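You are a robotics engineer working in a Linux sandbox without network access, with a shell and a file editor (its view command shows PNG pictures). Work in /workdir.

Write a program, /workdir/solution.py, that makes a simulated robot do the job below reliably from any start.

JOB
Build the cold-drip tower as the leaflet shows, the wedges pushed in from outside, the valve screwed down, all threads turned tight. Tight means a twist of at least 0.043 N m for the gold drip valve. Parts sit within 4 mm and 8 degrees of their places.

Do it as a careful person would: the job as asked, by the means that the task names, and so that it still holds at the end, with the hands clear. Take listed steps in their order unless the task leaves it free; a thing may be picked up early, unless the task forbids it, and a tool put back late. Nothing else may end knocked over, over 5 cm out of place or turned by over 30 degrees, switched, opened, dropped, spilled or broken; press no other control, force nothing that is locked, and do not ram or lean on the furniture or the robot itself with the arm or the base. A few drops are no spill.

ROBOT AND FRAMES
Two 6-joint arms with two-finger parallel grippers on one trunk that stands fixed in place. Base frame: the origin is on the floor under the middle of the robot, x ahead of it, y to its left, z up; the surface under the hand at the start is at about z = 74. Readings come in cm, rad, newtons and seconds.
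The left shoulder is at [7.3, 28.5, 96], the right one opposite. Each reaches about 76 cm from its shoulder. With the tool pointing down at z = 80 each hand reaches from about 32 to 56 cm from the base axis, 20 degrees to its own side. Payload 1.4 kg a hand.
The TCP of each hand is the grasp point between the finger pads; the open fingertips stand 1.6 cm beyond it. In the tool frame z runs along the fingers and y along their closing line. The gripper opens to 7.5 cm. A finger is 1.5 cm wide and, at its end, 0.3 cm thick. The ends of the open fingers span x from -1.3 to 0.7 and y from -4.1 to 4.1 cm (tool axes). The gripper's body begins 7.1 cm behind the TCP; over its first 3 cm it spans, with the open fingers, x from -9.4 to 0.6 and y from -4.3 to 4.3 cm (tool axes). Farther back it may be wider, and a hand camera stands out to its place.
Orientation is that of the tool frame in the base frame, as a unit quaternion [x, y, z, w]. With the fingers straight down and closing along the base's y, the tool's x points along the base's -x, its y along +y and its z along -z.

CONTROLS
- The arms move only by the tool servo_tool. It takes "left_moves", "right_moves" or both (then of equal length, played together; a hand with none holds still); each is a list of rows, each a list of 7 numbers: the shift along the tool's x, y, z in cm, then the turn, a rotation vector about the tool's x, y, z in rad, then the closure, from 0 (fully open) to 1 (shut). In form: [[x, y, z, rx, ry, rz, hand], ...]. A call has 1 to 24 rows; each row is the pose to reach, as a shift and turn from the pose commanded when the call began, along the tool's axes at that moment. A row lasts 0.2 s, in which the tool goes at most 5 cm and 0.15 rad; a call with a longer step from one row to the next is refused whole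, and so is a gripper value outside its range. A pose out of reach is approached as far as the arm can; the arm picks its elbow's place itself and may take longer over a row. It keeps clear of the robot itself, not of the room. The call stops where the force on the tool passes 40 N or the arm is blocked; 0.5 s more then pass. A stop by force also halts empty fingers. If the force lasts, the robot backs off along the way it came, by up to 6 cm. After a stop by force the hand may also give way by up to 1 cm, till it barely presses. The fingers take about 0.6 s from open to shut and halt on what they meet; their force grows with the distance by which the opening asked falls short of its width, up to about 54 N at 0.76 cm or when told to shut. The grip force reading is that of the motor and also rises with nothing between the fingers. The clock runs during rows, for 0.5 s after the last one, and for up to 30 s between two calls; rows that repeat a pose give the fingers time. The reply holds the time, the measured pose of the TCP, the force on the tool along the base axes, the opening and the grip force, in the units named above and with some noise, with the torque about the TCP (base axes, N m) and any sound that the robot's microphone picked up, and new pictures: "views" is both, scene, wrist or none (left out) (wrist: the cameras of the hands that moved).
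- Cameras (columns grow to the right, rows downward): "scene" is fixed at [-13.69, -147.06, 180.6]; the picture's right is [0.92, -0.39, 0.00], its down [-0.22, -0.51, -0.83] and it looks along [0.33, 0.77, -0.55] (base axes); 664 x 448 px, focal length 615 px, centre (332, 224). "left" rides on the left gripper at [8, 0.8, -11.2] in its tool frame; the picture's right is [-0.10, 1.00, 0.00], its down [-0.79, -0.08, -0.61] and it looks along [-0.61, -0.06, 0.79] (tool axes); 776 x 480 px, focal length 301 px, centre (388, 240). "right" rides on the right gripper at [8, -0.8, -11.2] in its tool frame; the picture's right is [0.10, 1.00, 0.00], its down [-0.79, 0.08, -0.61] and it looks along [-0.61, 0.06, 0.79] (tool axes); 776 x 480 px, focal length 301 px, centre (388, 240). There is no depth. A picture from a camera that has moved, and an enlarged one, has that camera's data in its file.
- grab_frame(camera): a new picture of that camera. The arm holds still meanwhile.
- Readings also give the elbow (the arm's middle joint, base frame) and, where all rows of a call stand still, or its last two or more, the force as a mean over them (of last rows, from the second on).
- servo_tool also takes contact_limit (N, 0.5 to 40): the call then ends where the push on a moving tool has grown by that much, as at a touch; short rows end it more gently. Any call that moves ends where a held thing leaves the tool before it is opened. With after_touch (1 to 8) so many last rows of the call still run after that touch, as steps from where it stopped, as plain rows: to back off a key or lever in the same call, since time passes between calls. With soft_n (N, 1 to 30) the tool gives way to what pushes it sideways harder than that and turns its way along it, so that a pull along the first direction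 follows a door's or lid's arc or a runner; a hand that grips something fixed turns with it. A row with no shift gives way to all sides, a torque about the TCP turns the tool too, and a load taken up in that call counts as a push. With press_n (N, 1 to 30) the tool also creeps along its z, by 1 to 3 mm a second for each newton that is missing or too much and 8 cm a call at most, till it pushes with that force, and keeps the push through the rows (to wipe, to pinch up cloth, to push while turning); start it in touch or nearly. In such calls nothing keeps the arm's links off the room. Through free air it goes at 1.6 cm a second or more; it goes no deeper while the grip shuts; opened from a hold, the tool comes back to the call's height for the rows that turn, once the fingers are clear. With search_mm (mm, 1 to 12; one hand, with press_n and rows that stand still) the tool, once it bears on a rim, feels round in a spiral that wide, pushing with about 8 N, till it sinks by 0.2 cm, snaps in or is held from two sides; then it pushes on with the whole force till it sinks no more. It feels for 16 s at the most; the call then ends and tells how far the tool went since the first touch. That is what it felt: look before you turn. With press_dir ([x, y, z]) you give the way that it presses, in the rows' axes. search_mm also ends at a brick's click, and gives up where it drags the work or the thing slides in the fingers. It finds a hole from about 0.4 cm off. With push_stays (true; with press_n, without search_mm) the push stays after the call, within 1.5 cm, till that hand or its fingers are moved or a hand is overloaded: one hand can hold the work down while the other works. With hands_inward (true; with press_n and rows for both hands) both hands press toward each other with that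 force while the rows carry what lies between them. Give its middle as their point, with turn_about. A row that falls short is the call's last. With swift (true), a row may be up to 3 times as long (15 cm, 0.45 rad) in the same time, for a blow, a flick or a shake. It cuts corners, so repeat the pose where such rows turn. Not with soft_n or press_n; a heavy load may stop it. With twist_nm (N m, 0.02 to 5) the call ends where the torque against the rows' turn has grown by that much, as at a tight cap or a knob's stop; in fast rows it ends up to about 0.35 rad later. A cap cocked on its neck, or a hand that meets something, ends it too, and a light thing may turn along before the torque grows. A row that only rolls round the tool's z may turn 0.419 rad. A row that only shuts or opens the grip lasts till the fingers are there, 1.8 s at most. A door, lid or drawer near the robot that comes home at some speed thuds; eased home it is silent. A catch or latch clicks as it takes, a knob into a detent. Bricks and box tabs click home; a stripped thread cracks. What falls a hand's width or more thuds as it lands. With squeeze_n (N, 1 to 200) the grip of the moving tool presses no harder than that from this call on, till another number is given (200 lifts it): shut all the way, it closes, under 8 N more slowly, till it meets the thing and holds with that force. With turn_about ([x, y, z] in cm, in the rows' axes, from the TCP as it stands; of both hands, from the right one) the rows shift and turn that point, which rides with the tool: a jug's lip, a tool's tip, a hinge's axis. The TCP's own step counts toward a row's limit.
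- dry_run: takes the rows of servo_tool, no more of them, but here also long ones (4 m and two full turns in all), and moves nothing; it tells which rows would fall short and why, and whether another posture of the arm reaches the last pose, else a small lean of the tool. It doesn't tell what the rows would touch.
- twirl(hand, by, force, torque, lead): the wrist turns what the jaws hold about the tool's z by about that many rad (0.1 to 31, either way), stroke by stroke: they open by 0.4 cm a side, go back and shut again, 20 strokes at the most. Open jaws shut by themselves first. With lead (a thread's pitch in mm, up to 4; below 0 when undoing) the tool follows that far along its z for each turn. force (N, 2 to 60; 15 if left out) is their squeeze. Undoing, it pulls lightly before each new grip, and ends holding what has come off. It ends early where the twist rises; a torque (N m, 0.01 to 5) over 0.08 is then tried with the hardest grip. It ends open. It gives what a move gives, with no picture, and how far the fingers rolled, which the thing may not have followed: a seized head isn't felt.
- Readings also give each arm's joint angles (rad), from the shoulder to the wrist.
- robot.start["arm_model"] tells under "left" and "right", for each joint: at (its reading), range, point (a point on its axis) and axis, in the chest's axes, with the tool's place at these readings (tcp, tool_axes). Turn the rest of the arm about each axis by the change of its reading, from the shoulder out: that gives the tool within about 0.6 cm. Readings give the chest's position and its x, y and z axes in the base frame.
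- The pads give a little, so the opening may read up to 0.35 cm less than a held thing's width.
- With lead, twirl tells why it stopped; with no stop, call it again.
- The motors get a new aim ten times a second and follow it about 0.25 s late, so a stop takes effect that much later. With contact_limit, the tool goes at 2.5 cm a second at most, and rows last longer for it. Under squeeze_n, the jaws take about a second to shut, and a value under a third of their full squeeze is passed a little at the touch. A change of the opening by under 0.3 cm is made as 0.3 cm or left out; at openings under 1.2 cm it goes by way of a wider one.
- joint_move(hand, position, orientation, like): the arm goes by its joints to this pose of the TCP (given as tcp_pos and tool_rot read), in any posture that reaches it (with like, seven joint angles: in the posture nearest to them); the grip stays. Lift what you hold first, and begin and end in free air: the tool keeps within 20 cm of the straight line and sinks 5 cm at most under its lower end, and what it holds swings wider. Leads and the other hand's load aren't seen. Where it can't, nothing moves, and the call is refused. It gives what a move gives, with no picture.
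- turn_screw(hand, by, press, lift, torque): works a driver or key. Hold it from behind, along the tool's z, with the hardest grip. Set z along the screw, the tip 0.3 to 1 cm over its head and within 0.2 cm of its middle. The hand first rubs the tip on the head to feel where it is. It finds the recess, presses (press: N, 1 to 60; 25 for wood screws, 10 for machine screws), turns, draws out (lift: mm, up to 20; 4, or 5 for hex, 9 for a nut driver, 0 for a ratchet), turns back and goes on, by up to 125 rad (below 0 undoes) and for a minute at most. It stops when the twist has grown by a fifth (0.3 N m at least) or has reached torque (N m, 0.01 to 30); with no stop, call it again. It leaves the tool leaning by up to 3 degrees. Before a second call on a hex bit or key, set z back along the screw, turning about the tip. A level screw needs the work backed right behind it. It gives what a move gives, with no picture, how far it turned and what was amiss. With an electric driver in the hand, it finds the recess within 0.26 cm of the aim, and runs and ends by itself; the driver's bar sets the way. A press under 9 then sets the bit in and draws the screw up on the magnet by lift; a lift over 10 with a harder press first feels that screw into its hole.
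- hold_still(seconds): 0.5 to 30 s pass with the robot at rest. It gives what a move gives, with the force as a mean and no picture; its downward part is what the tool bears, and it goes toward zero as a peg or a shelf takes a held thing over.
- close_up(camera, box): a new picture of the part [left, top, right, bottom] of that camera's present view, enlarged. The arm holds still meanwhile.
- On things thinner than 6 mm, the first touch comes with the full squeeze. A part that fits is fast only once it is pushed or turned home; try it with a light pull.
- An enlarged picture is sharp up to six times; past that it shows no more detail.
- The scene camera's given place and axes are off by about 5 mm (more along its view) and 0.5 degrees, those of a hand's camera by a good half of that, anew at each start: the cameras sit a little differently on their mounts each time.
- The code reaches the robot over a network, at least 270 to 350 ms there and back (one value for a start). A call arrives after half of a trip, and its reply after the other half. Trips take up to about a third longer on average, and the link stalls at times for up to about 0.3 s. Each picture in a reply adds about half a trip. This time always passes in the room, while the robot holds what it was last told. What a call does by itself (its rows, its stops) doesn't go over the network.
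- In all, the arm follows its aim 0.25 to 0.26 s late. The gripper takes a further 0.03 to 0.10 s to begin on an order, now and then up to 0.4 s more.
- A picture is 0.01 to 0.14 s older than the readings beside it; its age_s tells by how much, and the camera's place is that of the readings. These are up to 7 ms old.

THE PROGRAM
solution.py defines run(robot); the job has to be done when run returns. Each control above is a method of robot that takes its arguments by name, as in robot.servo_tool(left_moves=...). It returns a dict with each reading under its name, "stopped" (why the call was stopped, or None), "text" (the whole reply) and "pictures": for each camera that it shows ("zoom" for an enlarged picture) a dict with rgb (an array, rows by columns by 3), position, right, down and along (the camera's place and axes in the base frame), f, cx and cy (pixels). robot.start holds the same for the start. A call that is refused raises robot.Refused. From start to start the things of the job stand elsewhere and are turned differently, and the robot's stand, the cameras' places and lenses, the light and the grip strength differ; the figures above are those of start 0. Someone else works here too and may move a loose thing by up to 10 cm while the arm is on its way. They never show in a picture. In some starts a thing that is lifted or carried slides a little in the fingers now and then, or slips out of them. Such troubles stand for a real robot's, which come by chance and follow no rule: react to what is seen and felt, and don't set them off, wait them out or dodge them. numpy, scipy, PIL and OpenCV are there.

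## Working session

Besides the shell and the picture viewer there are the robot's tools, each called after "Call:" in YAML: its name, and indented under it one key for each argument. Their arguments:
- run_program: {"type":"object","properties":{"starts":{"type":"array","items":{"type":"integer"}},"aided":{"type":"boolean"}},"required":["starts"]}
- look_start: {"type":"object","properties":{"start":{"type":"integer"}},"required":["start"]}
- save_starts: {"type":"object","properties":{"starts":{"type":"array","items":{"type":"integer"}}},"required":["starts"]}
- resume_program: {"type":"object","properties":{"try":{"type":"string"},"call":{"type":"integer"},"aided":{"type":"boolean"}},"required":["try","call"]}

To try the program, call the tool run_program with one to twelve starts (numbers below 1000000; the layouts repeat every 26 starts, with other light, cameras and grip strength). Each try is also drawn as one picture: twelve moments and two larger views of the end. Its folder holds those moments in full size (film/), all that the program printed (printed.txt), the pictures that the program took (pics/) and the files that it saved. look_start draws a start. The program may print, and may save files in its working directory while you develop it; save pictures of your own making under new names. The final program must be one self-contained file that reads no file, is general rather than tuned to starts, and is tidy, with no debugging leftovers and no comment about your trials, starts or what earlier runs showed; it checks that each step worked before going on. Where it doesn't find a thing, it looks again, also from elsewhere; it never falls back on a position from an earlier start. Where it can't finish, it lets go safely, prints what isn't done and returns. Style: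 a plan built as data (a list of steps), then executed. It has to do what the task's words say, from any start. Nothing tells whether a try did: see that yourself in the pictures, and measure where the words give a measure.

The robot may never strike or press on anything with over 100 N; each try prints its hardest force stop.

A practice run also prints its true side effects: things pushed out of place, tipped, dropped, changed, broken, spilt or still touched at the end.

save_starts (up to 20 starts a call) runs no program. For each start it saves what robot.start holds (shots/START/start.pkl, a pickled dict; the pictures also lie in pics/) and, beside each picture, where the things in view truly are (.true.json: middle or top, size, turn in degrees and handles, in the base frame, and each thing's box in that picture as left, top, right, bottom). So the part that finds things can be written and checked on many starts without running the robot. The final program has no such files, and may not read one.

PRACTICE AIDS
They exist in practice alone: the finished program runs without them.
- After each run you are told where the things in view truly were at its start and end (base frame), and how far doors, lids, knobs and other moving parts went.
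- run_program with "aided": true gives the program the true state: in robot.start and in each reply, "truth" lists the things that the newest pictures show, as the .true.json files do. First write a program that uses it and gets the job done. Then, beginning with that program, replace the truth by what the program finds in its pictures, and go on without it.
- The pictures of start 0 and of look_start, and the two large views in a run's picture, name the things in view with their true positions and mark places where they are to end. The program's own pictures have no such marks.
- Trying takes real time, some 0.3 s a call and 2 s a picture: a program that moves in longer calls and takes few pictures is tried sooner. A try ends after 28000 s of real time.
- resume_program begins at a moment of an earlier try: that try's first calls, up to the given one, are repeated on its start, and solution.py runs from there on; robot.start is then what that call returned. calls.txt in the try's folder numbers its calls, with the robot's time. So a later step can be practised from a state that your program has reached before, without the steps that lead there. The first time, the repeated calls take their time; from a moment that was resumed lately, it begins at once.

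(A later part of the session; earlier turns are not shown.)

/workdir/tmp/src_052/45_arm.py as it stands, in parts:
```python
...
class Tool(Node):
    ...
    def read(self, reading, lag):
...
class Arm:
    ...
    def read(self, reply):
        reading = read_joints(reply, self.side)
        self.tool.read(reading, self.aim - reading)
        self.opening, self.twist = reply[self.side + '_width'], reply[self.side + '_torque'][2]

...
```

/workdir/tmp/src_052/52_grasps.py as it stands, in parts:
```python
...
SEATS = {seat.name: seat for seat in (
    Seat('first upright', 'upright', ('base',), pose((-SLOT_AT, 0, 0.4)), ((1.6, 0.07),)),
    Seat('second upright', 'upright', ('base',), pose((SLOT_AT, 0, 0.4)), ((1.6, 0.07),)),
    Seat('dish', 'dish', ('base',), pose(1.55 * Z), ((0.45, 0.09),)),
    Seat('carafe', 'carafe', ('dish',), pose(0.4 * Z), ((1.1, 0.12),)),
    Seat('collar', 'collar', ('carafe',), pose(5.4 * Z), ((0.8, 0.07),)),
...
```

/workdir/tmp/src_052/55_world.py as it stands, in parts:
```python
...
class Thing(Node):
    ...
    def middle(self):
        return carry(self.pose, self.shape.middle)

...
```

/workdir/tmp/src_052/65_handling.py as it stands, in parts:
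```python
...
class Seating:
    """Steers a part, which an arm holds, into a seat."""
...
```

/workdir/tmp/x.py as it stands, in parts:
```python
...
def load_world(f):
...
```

View /workdir/runs/052_start126/film.png

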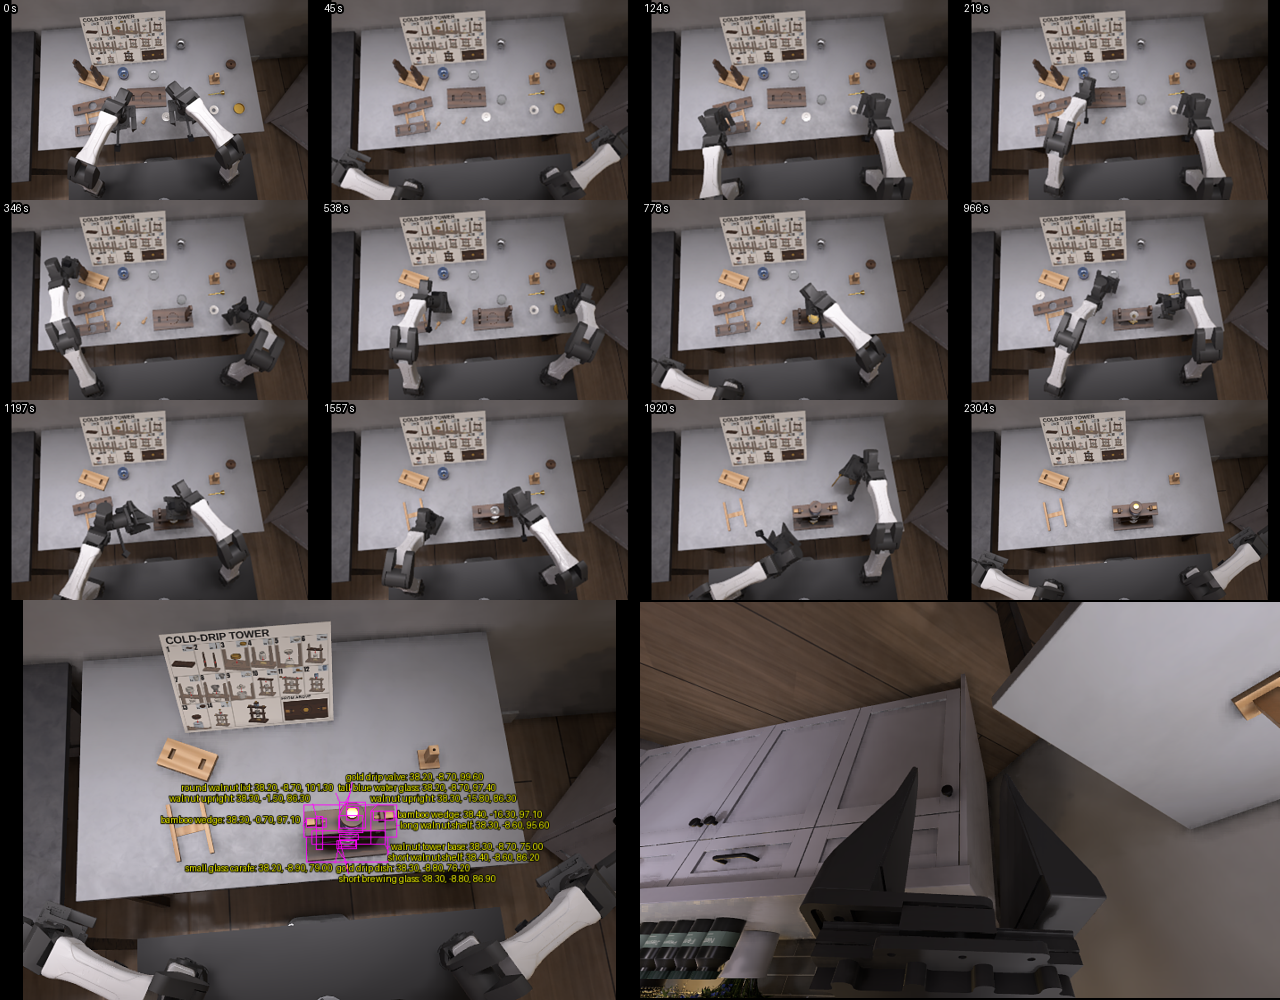

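```bash
cd /workdir; grep -A40 "STEP screw the valve" runs/052_start126/log.txt | grep -v "steer\|searched" | cut -c1-200 | tail -12;  grep -A40 "STEP see to the first" runs/052_start126/log.txt | cut -c1-200; cat exp/h.py
```

```text
1296 2133.1   circle -120 [ 0.8  1.7 -1. ] [-5.  2. -0.] F [-2.7, -7.1, 5.2] [0.13, 0.05, 0.09] w 2.48 out 0.038 {}
1299 2141.5   circle 120 [ 0.5 -0.4  3.9] [-0.  4. -4.] F [-8.3, 0.0, -4.4] [-0.07, -0.06, -0.11] w 4.97 out 0.038 
1306 2154.5   circle -120 [-0.7  2.  -2. ] [3. 7. 1.] F [-1.1, -6.4, 5.4] [0.14, 0.1, 0.05] w 2.5 out 0.001 {}
1309 2162.9   circle 120 [-0.1  0.3  6.2] [ 2. -2. -0.] F [-7.2, 0.2, -4.7] [-0.08, -0.06, -0.07] w 5.0 out 0.001 
1316 2176.4   circle -120 [ 0.3  1.7 -1.1] [-5.  9.  4.] F [-0.7, -6.0, 5.9] [0.12, 0.1, 0.07] w 2.5 out -0.035 {}
1319 2184.8   circle 120 [0.2 0.  5.1] [ 2. -0. -4.] F [-8.2, -0.3, -5.3] [-0.08, -0.06, -0.05] w 5.0 out -0.035 
1326 2197.9   circle -120 [ 0.   2.4 -1.8] [-0. 16.  3.] F [-1.8, -6.5, 5.1] [0.17, 0.02, 0.12] w 2.48 out -0.067 {}
1329 2206.4   circle 120 [0.5 0.6 4.8] [-2.  0. -2.] F [-8.0, 1.1, -5.0] [-0.09, -0.06, -0.08] w 4.97 out -0.067 
1338 2222.5   circle -120 [-1.3  1.2 -1.8] [-5. 12.  3.] F [-2.0, -6.6, 5.6] [0.18, 0.02, 0.25] w 2.48 out -0.100 {}
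1341 2230.9   circle 120 [0.1 0.1 5.7] [ 1.  1. -4.] F [-8.2, 0.5, -4.9] [-0.07, -0.05, -0.11] w 4.97 out -0.100 
1348 2244.2   circle -120 [ 0.2  2.4 -1.3] [-1. 13.  1.] F [-2.1, -5.2, 5.2] [0.12, -0.03, 0.24] w 2.5 out -0.102 {}
1351 2252.6   circle 120 [0.2 0.7 5. ] [2. 5. 3.] F [-8.0, 0.8, -5.2] [-0.09, -0.11, -0.08] w 5.0 out -0.102 
1357 2260.7 STEP see to the first wedge
1363 2274.2 SNAP see to the first wedge cpu 330
1363 2274.2 STEP see to the second wedge
1368 2284.1 SNAP see to the second wedge cpu 331
1368 2284.1 STEP clear the left hand
1371 2290.0 SNAP clear the left hand cpu 331
1371 2290.0 STEP clear the right hand
1375 2304.1 SNAP clear the right hand cpu 332


# ---- development harness
import pickle,os,time,glob,io,traceback
class _P(pickle.Pickler):
    def persistent_id(s,o):
        if isinstance(o,type) and globals().get(o.__name__) is o: return ('c',o.__name__)
        if isinstance(o,Shape):
            for k,v in SHAPES.items():
                if v is o: return ('s',k)
        if o is _S.get('robot'): return ('r','')
class _U(pickle.Unpickler):
    def persistent_load(s,p): return globals()[p[1]] if p[0]=='c' else SHAPES[p[1]] if p[0]=='s' else _S.get('robot')
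_S={'robot':object(),'n':0,'t':0.0,'truth':{}}
def load_world(f):
    w=_U(open(f,'rb')).load()
    for a in w.arms:
        a.__dict__.pop('friction',None)
        if not hasattr(a,'drag'): a.drag=Arm.DRAG.copy()
        a.push=0.0;a.snags=[]
        for k,v in dict(gripped=a.opening,taken_at=None,slipped=False).items(): a.__dict__.setdefault(k,v)
        t=a.tool
        if len(t.errors)<len(Tool.MEANS):
            k=t.part.stop;C=np.insert(np.insert(w.belief.covariance,[k]*6,0,0),[k]*6,0,1);C[k:k+6,k:k+6]=np.diag(Tool.DEVIATIONS[4]**2);w.belief.covariance=C
            for n in w.belief.nodes: n.part=slice(n.part.start+6*(n.part.start>=k),n.part.stop+6*(n.part.stop>=k))
            t.errors=np.vstack([t.errors,np.zeros(6)]);t.causes=np.vstack([t.causes,np.ones(6)])
    w.random=np.random.default_rng(0);w.attempt=0;w.__dict__.setdefault('fallen',set())
    for t in w.things:
        t.__dict__.setdefault('certain',True);t.__dict__.setdefault('credit',1.0);t.__dict__.setdefault('slot',next((SEATS[k].local for k in UPRIGHTS if getattr(w,"placed",{}).get(k) is t),None))
    if getattr(w,'area',None) is None and len(w.things)>8: w.area=np.percentile(np.vstack([carry(t.pose,t.shape.hull)[:,:2] for t in w.things if t.kind!='leaflet']),(0,100),axis=0)
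    return w
def note(*a):
    if 'log' in _S: print('%4d %6.1f'%(_S['n'],_S['t']),*[np.round(x,2) if isinstance(x,(np.ndarray,float)) else x for x in a],file=_S['log'],flush=True)
def snapshot(world,tag):
    world.call('hold_still',seconds=0.5);_P(open('w_%04d_%s_%.1f.pkl'%(_S['n'],tag.replace(' ','-'),_S['t']),'wb')).dump(world);note('SNAP',tag,'cpu %.0f'%time.process_time())
def _wrap(owner,name):
    def deco(f):
        old=globals()[name] if owner is None else getattr(owner,name);new=lambda *a,**k:f(old,*a,**k)
        if owner is None: globals()[name]=new
        else: setattr(owner,name,new)
    return deco
@_wrap(World,'call')
def _(old,w,control,**k):
    _S['n']+=1;r=old(w,control,**k);_S['t']=r.get('time',_S['t']);_S['reply']=r if 'left_force' in r else _S.get('reply')
    if 'obs' in _S and 'left_force' in r: pickle.dump(('call',_S['n'],control,{x:y for x,y in k.items() if 'moves' not in x},{x:y for x,y in r.items() if x not in('pictures','text','truth')},[a.aim for a in w.arms],[a.pose for a in w.arms]),_S['obs'])
    if r.get('stopped') or r.get('sound'): note('!!',control,r.get('stopped'),r.get('sound'))
    if r.get('truth') and r.get('pictures'): _S['T']=r['truth']['things'] if isinstance(r['truth'],dict) and 'things' in r['truth'] else r['truth']
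    if 'obs' in _S and r.get('truth') and r.get('pictures'): pickle.dump(('truth',_S['n'],r['truth']),_S['obs'])
    return r
@_wrap(World,'view')
def _(old,w,camera,picture):
    v=old(w,camera,picture);v.n=_S['n']
    if 'obs' in _S: pickle.dump(('view',v.n,camera.name,cv2.imencode('.png',v.mask)[1],v.balls.astype(np.float32)),_S['obs'])
    return v
@_wrap(World,'fit')
def _(old,w,view,shape,where,cov,ignored=None):
    r=old(w,view,shape,where,cov,ignored);_S['fit']=r[0];_S['cov']=cov;return r
@_wrap(World,'observe')
def _(old,w,view,thing,*a,**k):
    b=thing.pose;cam=view.source.pose;sol=[(t.kind,t.pose.astype(np.float32)) for t in w.things if t is not thing];r=old(w,view,thing,*a,**k);f=_S['fit']
    if 'obs' in _S: pickle.dump(('obs',view.n,thing.kind,None if r is None else bool(r>=a[1]),cam,b,tuple(f),_S['cov'],sol),_S['obs']);_S['obs'].flush()
    return r
@_wrap(Trouble,'__init__')
def _(old,e,*a):
    old(e,*a);note('TROUBLE',*a)
@_wrap(None,'carry_out')
def _(old,w,step):
    def act(*a):
        try: step.action(*a)
        except Trouble: raise
        except Exception: note('ERROR',traceback.format_exc()[-900:]);raise
    note('STEP',step.name);r=old(w,step._replace(action=act))
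    w.dev_done=getattr(w,'dev_done',[])+[step.name]*bool(r);snapshot(w,step.name);return r
def run(robot,_run=run,_World=World):
    global PLAN
    _S.update(robot=robot,log=open('log.txt','w'),obs=open('obs.pkl','wb'),t=robot.start['time']);np.set_printoptions(suppress=True,linewidth=200)
    if 'ONLY' in globals(): PLAN=[s for i,s in enumerate(PLAN) if i in ONLY]
    if robot.start['time']>0:
        F=glob.glob(os.getcwd()+'/../*_start%s/w_*.pkl'%os.getcwd().split('_start')[1].split('_')[0]);F=[f for f in F if abs(float(f[:-4].split('_')[-1])-robot.start['time'])<0.3 and ('FROM' not in globals() or FROM in f)]
        f=glob.glob(os.getcwd()+'/../'+SNAP)[0] if 'SNAP' in globals() else sorted(F)[-1];w=load_world(f);_S['n']=int(os.path.basename(f)[2:6]);note('RESUME',f)
        for a in w.arms: a.read(robot.start)
        PLAN=[s for s in PLAN if s.name not in w.dev_done]
        World.__new__=lambda cls,*a:w;World.__init__=lambda *a:None
    try: _run(robot)
    except Exception:
        note(traceback.format_exc());print("EXC")
@_wrap(None,'steer')
def _(old,arm,frame,goal,look,tol,tries,free=True):
    def look2():
        look();e=difference(goal(),frame.pose);r=_S.get('reply') or {}
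        note('  steer',arm.side[0],getattr(frame,'kind','tool'),'z%.2f'%(frame.pose[2,3]-74),np.round(e[:3]*10,1),np.round(e[3:]*1000).astype(int),'x%.1f'%np.abs(tol@e).max(),'F',r.get(arm.side+'_force'),'w',arm.opening,_S.pop('seen',''))
    return old(arm,frame,goal,look2,tol,tries,free)
@_wrap(World,'observe')
def _(old,w,view,thing,*a,**k):
    r=old(w,view,thing,*a,**k);_S['seen']=(_S.get('seen','')+' %s:%s%s'%(view.source.name[0],thing.kind[:3],'-' if r is None else '%d%s'%(_S['fit'].support*100,'' if r>=a[1] else '!')))[-70:];return r
@_wrap(None,'pick')
def _(old,thing,move):
    note('PICK',thing.kind,move.arm.side,'cost',move.cost,'tilt %.0f'%(np.arccos(-move.grasp.tool[2,2])/DEG),thing.middle);old(thing,move);note('  held',difference(thing.local,inverse(move.grasp.tool))*[10,10,10,1e3,1e3,1e3],'w',move.arm.opening)
@_wrap(Seating,'approach')
def _(old,s):
    note('PLACE',s.seat.name);old(s);note('  cams',[c.pose[:3,3].round().tolist() for c in s.cameras])
@_wrap(Seating,'check')
def _(old,s,short):
    try: old(s,short)
    finally: note('  check',np.round(difference(s.goal(0),s.thing.pose)*[10,10,10,1e3,1e3,1e3],1),_S.pop('seen','')[-30:])
@_wrap(Seating,'drop_through')
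def _(old,s,gate,*a):
    r=old(s,gate,*a);note('  DROP',s.seat.kind,r,'gate',gate,'out',s.out(),np.round(difference(s.goal(s.out()),s.thing.pose)[:2]*10,1),_S.pop('seen','')[-40:]);return r
@_wrap(Arm,'circle')
def _(old,a,c,angle,*b,**k):
    p=a.pose;angle=old(a,c,angle,*b,**k);r=_S['reply'];w=a.world;e=difference(a.pose,about(c,Z*angle)@p)
    T={t['name'].split()[-1]:(t['yaw'],t['centre'][2]) for t in _S.get('T',[]) if t['name'] in('gold drip valve','tall blue water glass','round walnut lid')}
    note('  circle %.0f'%(angle/DEG),(e[:3]*10).round(1),(e[3:]*1000).round(),'F',r[a.side+'_force'],r[a.side+'_torque'],'w',a.opening,'out %.3f'%((inverse(w.placed['lid'].pose)@w.placed['valve'].pose)[2,3]+5.18),T if angle<0 else '');return angle
@_wrap(None,'drag')
def _(old,thing,arm,tool,shift):
    note('DRAG',thing.kind,arm.side,thing.middle,'tool z',tool[:3,2],'shift',shift);old(thing,arm,tool,shift);note('  dragged to',thing.middle,yaw_of(thing.pose)/DEG)
@_wrap(World,'search_with')
def _(old,w,camera):
    old(w,camera);note('  searched',camera.name,camera.pose[:3,3].round(),'missing',w.missing(),'unsure',[(t.kind,t.middle[:2].round().tolist()) for t in w.things if not t.certain] if len(w.missing())<7 else '')
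```

```bash
cd /workdir && sed -n '/^class Seating/,$p' src/65_handling.py
```

```text
class Seating:
    """Steers a part, which an arm holds, into a seat."""

    def __init__(self, arm, thing, seat):
        self.arm, self.seat, self.world, self.thing = arm, seat, arm.world, thing
        self.supports = self.world.all('rack') if seat.name == 'the rack' else [self.world.placed[name] for name in seat.on]
        self.cameras, self.offset, self.mouth = [arm.camera], np.zeros(3), seat.gates[0][0]
        self.near_enough, self.misses = 0.45 if self.mouth > 2 and not seat.short else 0.3, 0

    def goal(self, out, lift=0.0):
        return shifted(seat_pose(self.seat, self.world.poses(), out), self.offset + lift * Z)

    def way(self):
        return self.goal(0)[:3, :3] @ self.seat.way

    def out(self):
        """How far the part still is from home."""
        return (self.thing.pose[:3, 3] - self.goal(0)[:3, 3]) @ self.way()

    def aside(self):
        """How far the part is from the line along which it is to go home."""
        return np.linalg.norm(cross(self.thing.pose[:3, 3] - self.goal(0)[:3, 3], self.way()))

    def hang(self):
        """How far the higher of a shelf's slots is above its middle."""
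        return SLOT_AT * abs(self.thing.pose[2, 0]) * (self.seat.on == UPRIGHTS)

    def caught(self):
        """Whether a wedge or the valve is so far in that drawing it back could drag the tower along."""
        return self.seat.short > 0 and self.out() < 1.75 * self.seat.short + 0.3 and self.aside() < 0.6

    def dropped_in(self):
        """Whether the part has left the fingers where it can only fall into its seat."""
        return self.arm.has_lost_hold() and self.way()[2] > 0.9 and self.out() < self.mouth + 0.8 and self.aside() < 0.6

    def tool_at(self, out, lift=0.0):
        return self.goal(out, lift) @ inverse(self.thing.local)

    def foci(self, out):
        """Where the part, some way out, meets each of its supports."""
        if self.seat.on == UPRIGHTS:
            return np.array([carry(support.pose @ self.seat.local, out * Z) for support in self.supports])
        return self.goal(out)[None, :3, 3]

    def follow_part(self, view, steadied):
        """Observes the part; one that is not where it should be may have swung or slid in the fingers."""
        upright = self.thing.kind == 'upright'
        seen = self.world.follow(view, self.thing, (1, 3) if steadied else (1, 3, 7), lenience=-0.08 if steadied and upright else 0.0)
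        if seen is False and self.arm.held and not (upright and view.source is self.arm.camera):
            (find_slide if upright else find_swing)(self.arm, view)
        return seen

    def look(self):
        """Measures the part and its supports in close views from each camera; tells whether the part was seen."""
        if self.arm.held:
            may_have_slid(self.arm)
        for support in self.supports:
            support.jostle()
        mouths = self.foci(min(self.out(), self.mouth))
        offset = self.thing.pose[:3, 3] + 1.5 * self.way() - mouths.mean(0)
        reach = np.vstack([np.eye(3), -np.eye(3)]) * (4.5 if self.supports else self.thing.shape.radius + 3)
        supports_seen, part_seen = [], []
        for camera, mouth in itertools.product(self.cameras, mouths):
            view = self.world.picture(camera, np.vstack([mouth + reach, mouth + offset + reach]))
            supports_seen += [self.world.follow(view, support, (1,) if support.shape.clear else (1, 3)) for support in self.supports]
            part_seen.append(self.follow_part(view, steadied=self.arm.held and camera is not self.arm.camera and part_seen[0]))
        if False in supports_seen and True not in supports_seen:
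            find_tower(self.world)
        lost, unconfirmed = (False in seen and True not in seen for seen in (part_seen, part_seen[-len(mouths):]))
        self.misses = self.misses + 1 + lost if lost or unconfirmed else 0
        if self.arm.held and self.misses > 4:
            raise Trouble(f'the {self.thing.kind} is not to be seen in the fingers')
        return True in part_seen

    def call_observer(self, observer, entry, postures):
        """Has a free hand's camera look on while the other arm passes some postures."""
        if watch_from_aside(observer, self.foci(self.mouth), self.thing, entry, self.supports, postures):
            take_bearings(observer, [self.thing])
            self.cameras += [observer.camera] * (observer.camera not in self.cameras)

    def approach(self):
        """Carries the part to near the seat's mouth, where both hands' cameras see it."""
        arm, world, seat, thing = self.arm, self.world, self.seat, self.thing
        hold = arm.hold._replace(tool=inverse(thing.local))
        costs = giving_costs(arm, seat, world.poses(), obstacles(world, thing), [hold])[0]
        if costs.min() > bearable_cost(world):
            raise Awkward(f'the {thing.kind} cannot go into its place as it is held')
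        thing.local = thing.local @ inverse(turns_of(thing.kind)[costs.argmin()])
        hover = self.tool_at(self.mouth + 0.5, HOVER)
        start = clear_of(arm, Space(arm, obstacles(world, thing), load=load_of(arm)), hover, [Z, self.way(), -hover[:3, 2], *level_ways(hover)])
        postures = arm.solve(np.array([start, backed(self.tool_at(seat.short), STANDOFF), self.tool_at(seat.short), self.tool_at(self.mouth)]))
        postures = postures[np.isfinite(postures).all(1)]
        make_room(arm, postures)
        travel(arm, arm.solve(start))
        see_held(arm)
        roll_call(world, take_bearings(arm, [thing]), thing)
        self.look()
        if self.supports:
            self.call_observer(world.other(arm), self.goal(self.mouth + 0.3), postures)
            self.look()

    def weights(self, across, along):
        shape = self.thing.shape
        reach = max(shape.high[0], 2.5)
        lean = np.clip(across / max(reach, shape.high[2] / 2), 0.015, 0.05)
        return tolerances(across, along, lean, 0.2 if shape.round else max(across / reach, 0.01), self.way())

    def go(self, out, across, along, tries, free, lift=0.0):
        return steer(self.arm, self.thing, lambda: self.goal(out, lift), self.look, self.weights(across, along), tries, free)

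    def drop_through(self, gate, across, end, free):
        """Passes an upright gate by the shoulder alone, from a start on the slanted line along which that moves the part."""
        arm = self.arm
        slant = jacobian(arm.tool.outer @ arm.tool.frames, self.thing.pose[:3, 3])[:, 1]
        weights = self.weights(across, 0.2)
        weights[:, 2] += weights @ (np.eye(6)[2] - slant / slant[2])
        steer(arm, self.thing, lambda: nudged(self.goal(gate), 0.4 * slant / slant[2]), self.look, weights, 8, free)
        for beyond in (0.0, 0.0, 0.4):
            if not beyond or self.out() + self.hang() < gate - 0.07:
                arm.jog(np.eye(6)[1] * (end - beyond - self.out() - self.hang()) / slant[2], free=False)
                self.look()
            if self.out() + self.hang() < end + 0.25:
                return True
        return False

    def slide_through(self, gate, across, end, free):
        """Passes a level gate along the shelf that leads to it."""
        if self.out() < gate + 0.1:
            self.go(gate + 0.4, 0.3, 0.25, 2, free)
        self.go(gate + 0.4, 0.2, 0.25, 3, free, lift=0.45)
        self.go(gate + 0.3, across, 0.2, 6, free=False)
        return self.advance(end, across)

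    def advance(self, out, across):
        """Goes on along the way, past guides that may touch; tells whether the part came along."""
        first = self.out() - (0.9 if self.out() - out > 2.2 and self.seat.on == UPRIGHTS else 0)
        for stage in np.linspace(first, out, 2 + int(abs(first - out) / 3)):
            for _ in range(3):
                if self.out() > stage + 0.2 and self.hang() < 0.25:
                    self.go(stage, across, 0.1, 1, free=False)
            if self.out() + self.hang() > stage + 0.7:
                return False
        return self.out() < out + self.near_enough - 0.02 and self.aside() < 0.8

    def enter(self):
        """Lines the part up at each gate and moves it through; where it sticks, it draws back and tries a little aside."""
        gates, way, held_as = self.seat.gates, self.way(), self.thing.local
        through = self.drop_through if way[2] > 0.9 else self.slide_through
        self.go(self.mouth + 0.5, 0.3, 0.4, 3, free=True, lift=HOVER)
        for (gate, across), end in zip(gates, [later + 0.4 for later, _ in gates[1:]] + [self.seat.short + 0.02]):
            for attempt in range(8):
                spread = min(across + 0.06, 0.16) * np.sqrt(max(attempt - 1, 0))
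                self.offset = spread * turn(way * attempt * 2.4) @ unit(cross(way, np.ones(3)))
                passed = through(gate, across, max(gate - 0.4, end), gate == self.mouth and not attempt) and self.advance(end, 0.15)
                if passed or self.caught() or not self.supports and self.out() < 0.8:
                    break
                swung = self.thing.kind in SHELVES and np.linalg.norm(difference(self.thing.local, held_as)[3:]) > 0.12
                if swung or attempt == (7 if self.supports else 1):
                    raise Trouble(f'the {self.thing.kind} does not go into its place')

    def withdraw(self):
        """Draws the part straight back out of its seat; tells whether it has come free."""
        def inside():
            return self.out() < self.mouth and self.aside() < 2

        with contextlib.suppress(Trouble):
            if inside():
                self.arm.glide(shifted(self.arm.pose, (self.mouth + 0.8 - self.out() + self.hang()) * self.way()), 3.0, free=False)
        return not inside()

    def look_from_aside(self):
        """Takes one hand's camera, and if need be the other's, to where it sees the part; tells whether one did."""
        for arm in (self.arm, self.world.other(self.arm)):
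            self.call_observer(arm, self.thing.pose, self.world.other(arm).joints[None])
            if self.look():
                return True
        return False

    def check(self, short):
        """Makes sure that the part, once let go, sits in its seat or no more than some way short of it."""
        world, thing, seen = self.world, self.thing, self.look() and not self.misses
        if not seen and self.out() > short + 1:
            thing.put(thing.parent, self.goal(0), doubt(0.2, 0.03))
        if not (seen or self.supports and self.look_from_aside()):
            if thing not in world.placed.values():
                world.forget(thing)
            raise Trouble(f'the {thing.kind} is not to be seen in its place')
        error = difference(self.goal(np.clip(self.out(), 0, short)), thing.pose)
        astray = abs(error[:3] @ self.way()) > self.near_enough + 0.02 or self.aside() > (0.7 if self.mouth > 2 else 0.35)
        if self.supports and astray or np.linalg.norm(error[3:5]) > (15 if short else 6) * DEG:
            raise Trouble(f'the {thing.kind} does not sit in its place')
        if len(self.seat.on) == 1 and not short:
            thing.slot = self.seat.local if thing.kind == 'upright' else None
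            firmness = np.linalg.inv(doubt(0.08, 0.01, rise=0.02, yaw=1.0 if thing.shape.round else 0.02))
            slope = thing.slope(thing.pose[:3, 3]) - self.supports[0].slope(thing.pose[:3, 3])
            world.belief.update(slope, firmness, firmness @ error)


def let_go(arm, onto=None):
    thing = arm.held
    arm.release(opening_for(arm.hold, letting_go=True))
    thing.attach(onto)
    thing.loosen(doubt(0.12, 0.02))


def place(arm, seat):
    """Puts what an arm holds into a seat and draws the hand back."""
    world, thing, seating = arm.world, arm.held, Seating(arm, arm.held, seat)
    seating.approach()
    try:
        seating.enter()
    except Trouble:
        if seating.dropped_in():
            thing.put(arm.tool, seating.goal(seat.short), doubt(0.3, 0.03))
        elif not seating.caught() and seating.withdraw():
            raise
    seating.offset = np.zeros(3)
    let_go(arm, world.placed['base'] if seat.on else None)
    back_away(arm)
    seating.check(1.75 * seat.short)
    if seat.on:
        world.placed[seat.name] = thing
```

```bash
cd /workdir && ls runs/052_start126 | grep -v "^w_" ; cat tmp/lw.py; cat > tmp/q70.py <<'E'
import sys,glob
exec(open('/workdir/tmp/lw.py').read())
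for run in sys.argv[1:]:
    out=[]
    for tag in ('press-the-second','screw-the','see-to-the-first','see-to-the-second'):
        f=glob.glob(f'/workdir/runs/{run}/w_*{tag}*')
        if not f: continue
        w=load_world(f[0])
        out.append(tag[:12]+' '+' '.join('%5.2f'%Seating(w.arms[0],w.placed[n],SEATS[n]).out() for n in('first wedge','second wedge')))
    print(run,' | '.join(out),[w.placed[n].middle[:2].round(1).tolist() for n in('first wedge','second wedge')])
E
python3 tmp/q70.py $(cd runs; ls -d 052_*); grep -n "wedge" src/52_grasps.py src/20_shapes.py; python3 tmp/q21.py 052_start126 1357 1368
```

```text
calls.txt
film
film.png
log.txt
obs.pkl
pics
printed.txt
solution.py
exec(open('/workdir/tmp/fake.py').read())
exec(open('/workdir/exp/h.py').read().split("def note")[0])
def records(d):
    out=[];f=open(d+'/obs.pkl','rb')
    while True:
        try: out.append(pickle.load(f))
        except Exception: return out
def truth_of(n): return [(NAMES[t['name']],np.array(t['centre']),t) for t in layout(n%26) if t['name'] in NAMES]
052_start104 press-the-se  0.00  0.02 | screw-the  0.02  0.01 | see-to-the-f  0.15  0.01 | see-to-the-s  0.15  0.14 [[26.3, -11.9], [41.5, -9.3]]
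052_start105 press-the-se  0.02  0.00 | screw-the  0.03 -0.01 | see-to-the-f  0.05 -0.01 | see-to-the-s  0.05  0.00 [[24.6, -15.4], [39.8, -15.1]]
052_start106 press-the-se  0.02  0.01 | screw-the  0.03  0.00 | see-to-the-f  0.08  0.00 | see-to-the-s  0.08  0.12 [[37.4, -8.3], [51.7, -2.5]]
052_start107 press-the-se  0.02  0.03 | screw-the  0.04  0.00 | see-to-the-f  0.01  0.00 | see-to-the-s  0.01  0.05 [[25.1, -9.9], [39.5, -4.8]]
052_start109 press-the-se  0.01  0.03 | screw-the  0.02  0.04 | see-to-the-f  0.13  0.04 | see-to-the-s  0.12  0.11 [[26.3, -9.0], [41.6, -9.1]]
052_start110 press-the-se  0.01  0.03 | screw-the  0.01  0.02 | see-to-the-f  0.07  0.02 | see-to-the-s  0.07  0.06 [[36.3, -17.8], [46.1, -6.0]]
052_start112 press-the-se -0.00  0.03 | screw-the  0.01  0.03 | see-to-the-f  0.01  0.03 | see-to-the-s  0.01  0.15 [[35.9, -8.6], [41.4, 5.7]]
052_start113 press-the-se  0.01  0.00 | screw-the  0.00  0.01 | see-to-the-f  0.10  0.01 | see-to-the-s  0.10  0.06 [[40.0, 5.0], [24.9, 7.6]]
052_start115 press-the-se  0.01  0.02 | screw-the  0.01  0.02 | see-to-the-f  0.04  0.02 | see-to-the-s  0.02  0.03 [[34.2, -10.1], [39.5, 4.2]]
052_start119 press-the-se  0.04  0.05 | screw-the  0.04  0.06 | see-to-the-f  0.03  0.06 | see-to-the-s  0.07  0.02 [[35.7, -5.8], [40.7, 8.5]]
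052_start121 press-the-se -0.00  0.01 | screw-the -0.01  0.01 | see-to-the-f  0.06  0.01 | see-to-the-s  0.06  0.06 [[34.4, -14.6], [39.6, -0.2]]
052_start126 press-the-se  0.03 -0.00 | screw-the  0.05  0.01 | see-to-the-f  0.05  0.00 | see-to-the-s  0.05  0.13 [[38.3, -16.6], [38.4, -1.2]]
src/52_grasps.py:57:    'wedge': pinches(0.3, 1.6, x=-1.0) + pinches(0.7, 1.6, TILTS[1:7], x=-1.4, headings=(180,), cost=0.6)
src/52_grasps.py:152:def clamping_costs(arm, wedge, things):
src/52_grasps.py:153:    return grasp_costs(arm, 'wedge', CLAMPS, [wedge], things)[:, 0]
src/52_grasps.py:200:    Seat('first wedge', 'wedge', ('long shelf', 'first upright'), flat_pose(-0.6, 0, 0, 1.28), ((2.4, 0.07),), -X, 1.0),
src/52_grasps.py:201:    Seat('second wedge', 'wedge', ('long shelf', 'second upright'), flat_pose(0.6, 0, np.pi, 1.28), ((2.4, 0.07),), -X, 1.0),
src/20_shapes.py:162:def wedge():
src/20_shapes.py:193:    'wedge': wedge(),
1361 right base True [ 25.  -19.4 110.9] [38.4 -9.1 74. ] sup 0.93 len 32.2 share 0.25
1361 right long shelf True [ 25.  -19.4 110.8] [38.3 -9.1 95. ] sup 0.82 len 72.0 share 0.61
1361 right short shelf True [ 25.  -19.4 110.8] [38.4 -9.  85.6] sup 0.77 len 56.0 share 0.48
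1361 right upright True [ 25.  -19.4 110.8] [38.5 -1.8 74.4] sup 0.88 len 36.4 share 0.42
1361 right basket True [ 24.9 -19.4 110.8] [38.4 -9.1 85.8] sup 0.75 len 21.4 share 0.36
1361 right upright True [ 24.9 -19.4 110.8] [ 38.3 -16.2  74.4] sup 0.89 len 21.9 share 0.27
1361 right stand True [ 24.9 -19.4 110.8] [ 58.5 -34.6  74. ] sup 0.93 len 65.5 share 1.00
1361 right lid True [ 24.9 -19.4 110.8] [ 38.4  -8.9 100.5] sup 0.74 len 22.3 share 0.63
1362 right long shelf True [ 24.9 -19.4 110.9] [38.4 -9.  95. ] sup 0.90 len 37.3 share 0.37
1362 right upright True [ 24.9 -19.4 110.9] [ 38.4 -16.2  74.4] sup 0.92 len 15.1 share 0.18
1362 right wedge True [ 24.9 -19.4 110.9] [ 38.3 -16.8  96.3] sup 0.73 len 15.2 share 0.81
1366 right long shelf True [ 28.  -15.8 109.2] [38.4 -8.9 95. ] sup 0.74 len 35.0 share 0.31
1366 right upright True [ 28.  -15.8 109.2] [38.5 -1.7 74.4] sup 0.80 len 23.7 share 0.27
1366 right rest True [ 28.  -15.8 109.2] [42.3 32.1 74. ] sup 0.72 len 100.3 share 0.88
1366 right short shelf None [ 28.  -15.8 109.2] [38.5 -8.9 85.6] sup 0.71 len 3.8 share 0.00
1366 right rack True [ 28.  -15.8 109.2] [64.3 32.3 74. ] sup 0.98 len 43.1 share 0.60
1366 right lid True [ 28.  -15.8 109.2] [ 38.4  -8.9 100.5] sup 0.84 len 12.8 share 0.37
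1366 right valve True [ 28.  -15.8 109.3] [38.4 -9.  95.2] sup 0.79 len 9.6 share 0.31
1367 right long shelf True [ 28.  -15.8 109.3] [38.4 -8.9 95. ] sup 0.96 len 25.9 share 0.22
1367 right upright True [ 28.  -15.8 109.3] [38.5 -1.7 74.4] sup 0.73 len 17.7 share 0.20
1367 right wedge True [ 28.  -15.8 109.3] [38.5 -1.1 96.2] sup 0.82 len 14.4 share 0.69
```

```bash
cd /workdir && for d in runs/0[345]*_start*; do [ -f $d/log.txt ] && { x=$(sed -n '/STEP see to the first/,/STEP clear/p' $d/log.txt | grep -E "check|TROUBLE" | cut -c12-110 | tr '\n' ';'); [ -n "$x" ] && echo "$(basename $d) $x"; }; done | cut -c1-260; grep -n -A14 "def loosen\|^def doubt" src/*.py | head -70; sed -n '/def observe/,/def search/p' src/55_world.py | head -90
```

```text
031_start5    check [  0.2   0.7   1.   32.3 -10.8 -13.2]  l:lon85 l:upr95 l:wed94;
031_start6    check [ 0.5 -0.2  1.  15.3 47.4 14. ]  l:lon77 l:upr97 l:wed93;
032_start13    check [ 0.1 -0.6  0.6 35.6 -0.1 -8.2]  l:lon81 l:upr89 l:wed87;
033_start12    check [  0.8   0.3   0.8 -29.2  26.8  32.5]  l:lon94 l:upr94 l:wed98;
035_start11    check [ 0.2 -0.2  0.8 10.7 22.3 22. ]  l:lon81 l:upr91 l:wed91;
035_start14    check [  0.2  -1.1   0.5 -11.   -4.5   5.5]  l:lon76 l:upr89 l:wed74;
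035_start17    check [ 0.1 -0.7  1.  -7.7 63.7  5.7]  l:lon91 l:upr92 l:wed94;
035_start18    check [ 0.6 -0.6  0.7  4.7 23.4 17.1]  l:lon88 l:upr97 l:wed91;
035_start19    check [ 0.2 -0.2  0.8  5.6 36.5 -1.7]  l:lon77 l:upr95 l:wed95;
035_start3    check [ -0.3   0.3   0.7  31.5   9.3 -21.3]  l:lon86 l:upr91 l:wed86;
035_start8    check [ 0.2 -0.5  0.6 37.4 15.  20.9]  l:lon94 l:upr96 l:wed94;
036_start8    check [  0.2  -0.8   0.9  31.8   8.4 -27.4]  l:lon87 l:upr85 l:wed90;   check [ 0.1 -1.5  1.3 57.1 24.4 -3.7]  l:lon78 l:upr98 l:wed99;
038_start27    check [  0.4   0.5   0.8  30.2  -7.4 -10.9]  l:lon89 l:upr93 l:wed97;
038_start33    check [ 0.3 -0.   0.9 36.  14.3  0.1]  l:lon91 l:upr85 l:wed93;   check [-0.  -0.1  0.7 29.  29.8 28.5]  l:lon79 l:upr96 l:wed81;
038_start39    check [  0.3   0.2   0.8 -11.2   1.6  27.4]  r:lon92 r:upr94 r:wed90;
038_start9    check [  0.1   0.3   0.7 -11.1  -1.  -29.5]  r:lon78 r:upr92 r:wed82;
039_start30    check [  0.2  -0.4   0.8  26.4   9.8 -13.6]  l:lon95 l:upr92 l:wed94;
039_start41    check [  0.9  -0.7   0.7   0.8  42.9 -16.7]  l:lon86 l:upr94 l:wed98;
039_start44    check [ 0.6 -0.4  0.9 15.7 61.8  5.9]  l:lon93 l:upr92 l:wed95;
039_start45    check [ 0.6 -0.1  0.8 -2.9 35.8 23.2]  l:lon93 l:upr96 l:wed96;
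040_start52    check [  0.3   0.1   0.8  27.8  27.9 -46.9]  l:lon83 l:upr72 l:wed87;   check [ 0.2 -0.3  1.  20.9 29.2  3.6]  l:lon86 l:upr95 l:wed99;
040_start54    check [ -0.2   0.7   0.6 -34.3  13.1  -1.3]  r:lon82 r:upr95 r:wed98;
040_start55    check [ 0.1  0.1  0.8 48.3 -6.2 -4.9]  l:lon84 l:upr90 l:wed97;
040_start60    check [ 0.9 -0.6  1.  17.5 60.6 -3.1]  l:lon90 l:upr97 l:wed94;
041_start35    check [ 0.1 -0.1  0.8 30.7  9.3 18.4]  l:lon93 l:upr92 l:wed84;
041_start61    check [ 0.   0.1  0.9 36.  11.7 13. ]  l:lon78 l:upr93 l:wed86;
043_start20    check [  0.1   0.3   0.9  23.    6.4 -15.3]  l:lon90 l:upr95 l:wed90;   check [-0.   0.   0.9 31.7 16.7 -0.3]  l:lon89 l:upr92 l:wed87;
043_start22    check [  0.4  -0.3   0.7 -13.8  77.9  12.8]  l:lon84 l:upr98 l:wed93;
043_start63    check [ 0.7 -0.7  0.8  7.  33.5 10.8]  l:lon78 l:upr93 l:wed99;
045_start21    check [ 0.2 -0.3  0.7  8.  28.4 18.8]  l:lon87 l:upr89 l:wed94;
045_start46    check [ 1.3 -0.4  0.7  8.5 30.2 -0.7]  l:lon89 l:upr91 l:wed94;
045_start51    check [ -0.3  -0.3   0.8  26.   -7.2 -21.1] lon86 l:upr36! l:upr71 l:wed91;
045_start56    check [  0.   -0.4   0.8  31.3  23.1 -11.6]  l:lon86 l:upr95 l:wed92;
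045_start62    check [ -0.    0.3   1.5 -21.7 -14.9  20.2]  l:lon73 l:upr94 l:wed75;
045_start66    check [-0.1  0.1  0.9 26.2 19.3 15.4]  l:lon87 l:upr97 l:wed93;
045_start68    check [ 2.4 -0.1  0.6  9.1 30.2 13. ]  r:lon95 r:upr92 r:wed89;
045_start71    check [ 1.  -0.7  0.7  9.1 26.3  3.8]  l:lon89 l:upr92 l:wed94;
052_start105    check [ 0.5 -0.6  0.6 11.3 -3.5 27.3]  l:lon86 l:upr90 l:wed86;
052_start107    check [ 0.3 -0.5  0.7 31.9  7.6 -8.7]  l:lon91 l:upr88 l:wed88;
052_start115    check [ 0.6 -0.5  0.9 13.9 57.4 -9.3]  l:lon88 l:upr93 l:wed85;
052_start119    check [  0.7  -0.5   0.9  11.7  55.5 -10.9]  l:lon89 l:upr89 l:wed95;
src/40_belief.py:17:def doubt(shift, angle, rise=None, yaw=None, pivot=(0, 0, 0)):
src/40_belief.py-18-    """The covariance of a pose with these deviations, for turns about a pivot that is offset from its origin."""
src/40_belief.py-19-    rise, yaw = shift if rise is None else rise, angle if yaw is None else yaw
src/40_belief.py-20-    lever = np.eye(6)
src/40_belief.py-21-    lever[:3, 3:] = skew(pivot)
src/40_belief.py-22-    return lever @ np.diag(np.array([shift, shift, rise, angle, angle, yaw]) ** 2) @ lever.T
src/40_belief.py-23-
src/40_belief.py-24-
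src/40_belief.py-25-class Belief:
src/40_belief.py-26-    """A Kalman filter over the errors of all nodes; each node owns a slice of the covariance."""
src/40_belief.py-27-
src/40_belief.py-28-    def __init__(self):
src/40_belief.py-29-        self.covariance, self.nodes = np.zeros((0, 0)), []
src/40_belief.py-30-
src/40_belief.py-31-    def add(self, node, covariance):
--
src/40_belief.py:89:    def loosen(self, covariance):
src/40_belief.py-90-        """Adds doubt that is given in the room's axes."""
src/40_belief.py-91-        axes = np.kron(np.eye(2), self.outer[:3, :3])
src/40_belief.py-92-        self.belief.covariance[self.part, self.part] += axes.T @ covariance @ axes
src/40_belief.py-93-
src/40_belief.py-94-    def attach(self, parent):
src/40_belief.py-95-        """From now on the frame rides with another parent."""
src/40_belief.py-96-        here = self.pose
src/40_belief.py-97-        slope = self.slope(here[:3, 3]) - (parent.slope(here[:3, 3]) if parent else 0)
src/40_belief.py-98-        self.parent = parent
src/40_belief.py-99-        self.local = inverse(self.outer) @ here
src/40_belief.py-100-        self.belief.replace(self.part, np.kron(np.eye(2), self.outer[:3, :3]).T @ slope, 0)
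src/40_belief.py-101-
src/40_belief.py-102-    def put(self, parent, where, covariance):
src/40_belief.py-103-        """Forgets the frame's past and sets it at a pose in the room."""
--
src/55_world.py:26:    def loosen(self, covariance):
src/55_world.py-27-        """Adds doubt; an upright that stands in its slot can do little else than lean along the tower."""
src/55_world.py-28-        axes = np.kron(np.eye(2), self.pose[:3, :3])
src/55_world.py-29-        super().loosen(covariance if self.slot is None else covariance[4, 4] * axes @ self.SLOT_PLAY @ axes.T)
src/55_world.py-30-
src/55_world.py-31-    def jostle(self):
src/55_world.py-32-        """Allows for a part's being brushed by the next; an upright then falls back to how it rests in its slot."""
src/55_world.py-33-        self.loosen(doubt(0.015, 0.0015))
src/55_world.py-34-        if self.slot is not None:
src/55_world.py-35-            slope = np.eye(len(self.belief.covariance))[self.part]
src/55_world.py-36-            self.belief.update(slope, self.SLOT_HOLD, self.SLOT_HOLD @ difference(self.slot, self.local))
src/55_world.py-37-
src/55_world.py-38-    def witness(self, view, support):
src/55_world.py-39-        """Notes a fit; a thing is certain once it has fitted well and has been seen from two sides."""
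src/55_world.py-40-        self.credit = max(self.credit, support)
    def observe(self, view, thing, leeway, least):
        """Corrects the belief by a thing's edges if they have the least support.

        Tells that support, or None if the thing is out of sight or shows too little for how much its place is in doubt."""
        where = thing.pose
        slope = thing.slope(where[:3, 3]) - view.source.slope(where[:3, 3])
        expected = slope @ self.belief.covariance @ slope.T
        moved = leeway ** 2 * doubt(0.12, 0.012, pivot=thing.middle - where[:3, 3])
        fit, prior = self.fit(view, thing.shape, where, expected + moved, thing)
        if fit.length < (2 if fit.share > 0.1 else 6):
            return None
        if fit.support < least:
            return fit.support
        spread = np.sqrt(np.trace(expected[:3, :3]))
        if spread > 2.5 and (fit.support - 0.4) * fit.length < 2 * spread:
            return None
        pull = (fit.information + prior) @ difference(fit.pose, where)
        tight = expected @ np.linalg.inv(np.eye(6) + fit.information @ expected)
        if pull @ (np.linalg.inv(fit.information + prior) - tight) @ pull > 20:
            seen_from_aside = isinstance(thing.parent, Tool) and thing.parent is not view.source.parent
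            thing.loosen(moved / (9 if seen_from_aside else 1))
            if seen_from_aside:
                thing.parent.unsettle(0.004 * leeway)
            elif isinstance(thing.parent, Thing):
                thing.parent.loosen(leeway ** 2 * doubt(0.12, 1e-3, rise=1e-3, yaw=0.012))
        self.belief.update(slope, fit.information, pull)
        if fit.share > (0.27 if thing.kind == 'rest' else 0.4):
            thing.witness(view, fit.support)
        return fit.support

    def follow(self, view, thing, leeways=(1, 3, 7), lenience=0.0):
        """Observes a thing with more and more leeway for its having moved; a fit farther off has to be clearly better.

        Tells whether it was seen, or None if it is out of sight."""
        least = 0.4 if thing.shape.clear or thing.kind == 'basket' else 0.5
        needed = least - lenience
        for leeway in leeways:
            support = self.observe(view, thing, leeway, needed)
            if support is None or support >= needed:
                return None if support is None else True
            needed = max(needed, least + 0.06, support + 0.16)
        return False

    def evidence(self, view, thing):
        """How much of a thing's outline a view shows where it should be, or -1 if it shows too little of that place."""
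        slope = thing.slope(thing.pose[:3, 3]) - view.source.slope(thing.pose[:3, 3])
        fit = self.fit(view, thing.shape, thing.pose, slope @ self.belief.covariance @ slope.T + doubt(0.25, 0.005, yaw=0.03), thing)[0]
        return fit.support if fit.share > 0.3 else -1.0

    def misread(self, view, thing):
        """Whether a view is fitted clearly better by another reading of a thing's pose, or by the other shelf."""
        kinds = [thing.kind] + [kind for kind in SHELVES if thing.kind in SHELVES and kind != thing.kind]
        first, *others = (self.fit(view, SHAPES[kind], start, resting_doubt(kind, start, 0.2, 0.05) / len(kinds) ** 4, thing)[0]
                          for kind in kinds for start in readings(kind, thing.pose, kind in self.fallen))
        return any(fit.support > first.support + 0.1 and fit.support * fit.length > 1.1 * first.support * first.length for fit in others)

    def landmarks(self, view, most=8, besides=()):
        """Corrects the belief by the solid things that show best in a view; tells whether most were where they should be."""
        def shown(thing):
            pixels, depth = view.project(carry(thing.pose, thing.shape.points[::8]))
            return view.shows(pixels).sum() / depth.mean() * (3 if thing.kind == 'base' else 1)

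        plain = [thing for thing in self.things if not thing.shape.clear and thing.kind != 'leaflet' and thing not in besides]
        seen = [self.follow(view, thing, (1,)) for thing in sorted(filter(shown, plain), key=shown, reverse=True)[:most]]
        return seen.count(False) <= max(seen.count(True), 1)

    def find_fingers(self, arm):
        """Calibrates a hand camera's mount by the outline of the fingers."""
        lines = [pair for line in (FINGER_BACK[:3], FINGER_PAD) for pair in zip(line, line[1:])] + [(FINGER_BACK[0], FINGER_PAD[0])]
        shape = Shape([box(-1, 1, 1, -1, 1)], lines=both_fingers(lines, arm.opening), clear=True)
        view = self.picture(arm.camera, carry(arm.pose, list(itertools.product((0.65,), (-6, 6), (2.5, -4)))))
        view.mask[:], view.balls, where = 0, view.balls[:0], arm.pose
        prior = np.linalg.inv(arm.tool.doubt_from(arm.camera, where[:3, 3]))
        fit = search(view, shape, where, prior, 1.2)
        if fit.support > 0.6:
            slope = arm.tool.slope(where[:3, 3]) - arm.camera.slope(where[:3, 3])
            self.belief.update(slope, fit.information, (fit.information + prior) @ difference(fit.pose, where))
        return fit.support > 0.6

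    def explained(self, view):
        """A mask of what the robot and the known things cover in a view."""
        taken = view.mask.copy()
        for thing in self.things:
            for piece in thing.shape.pieces:
                view.cover(carry(thing.pose, piece), taken)
        pixels, depths = view.project(view.balls[:, :3])
        for pixel, depth, radius in zip(pixels, depths, view.balls[:, 3]):
            if depth > 2 * radius:
                cv2.circle(taken, np.clip(pixel, -2e4, 2e4).astype(int).tolist(), int(radius * view.focal / depth), 1, -1)
        return cv2.dilate(taken, np.ones((3, 3), np.uint8))
```

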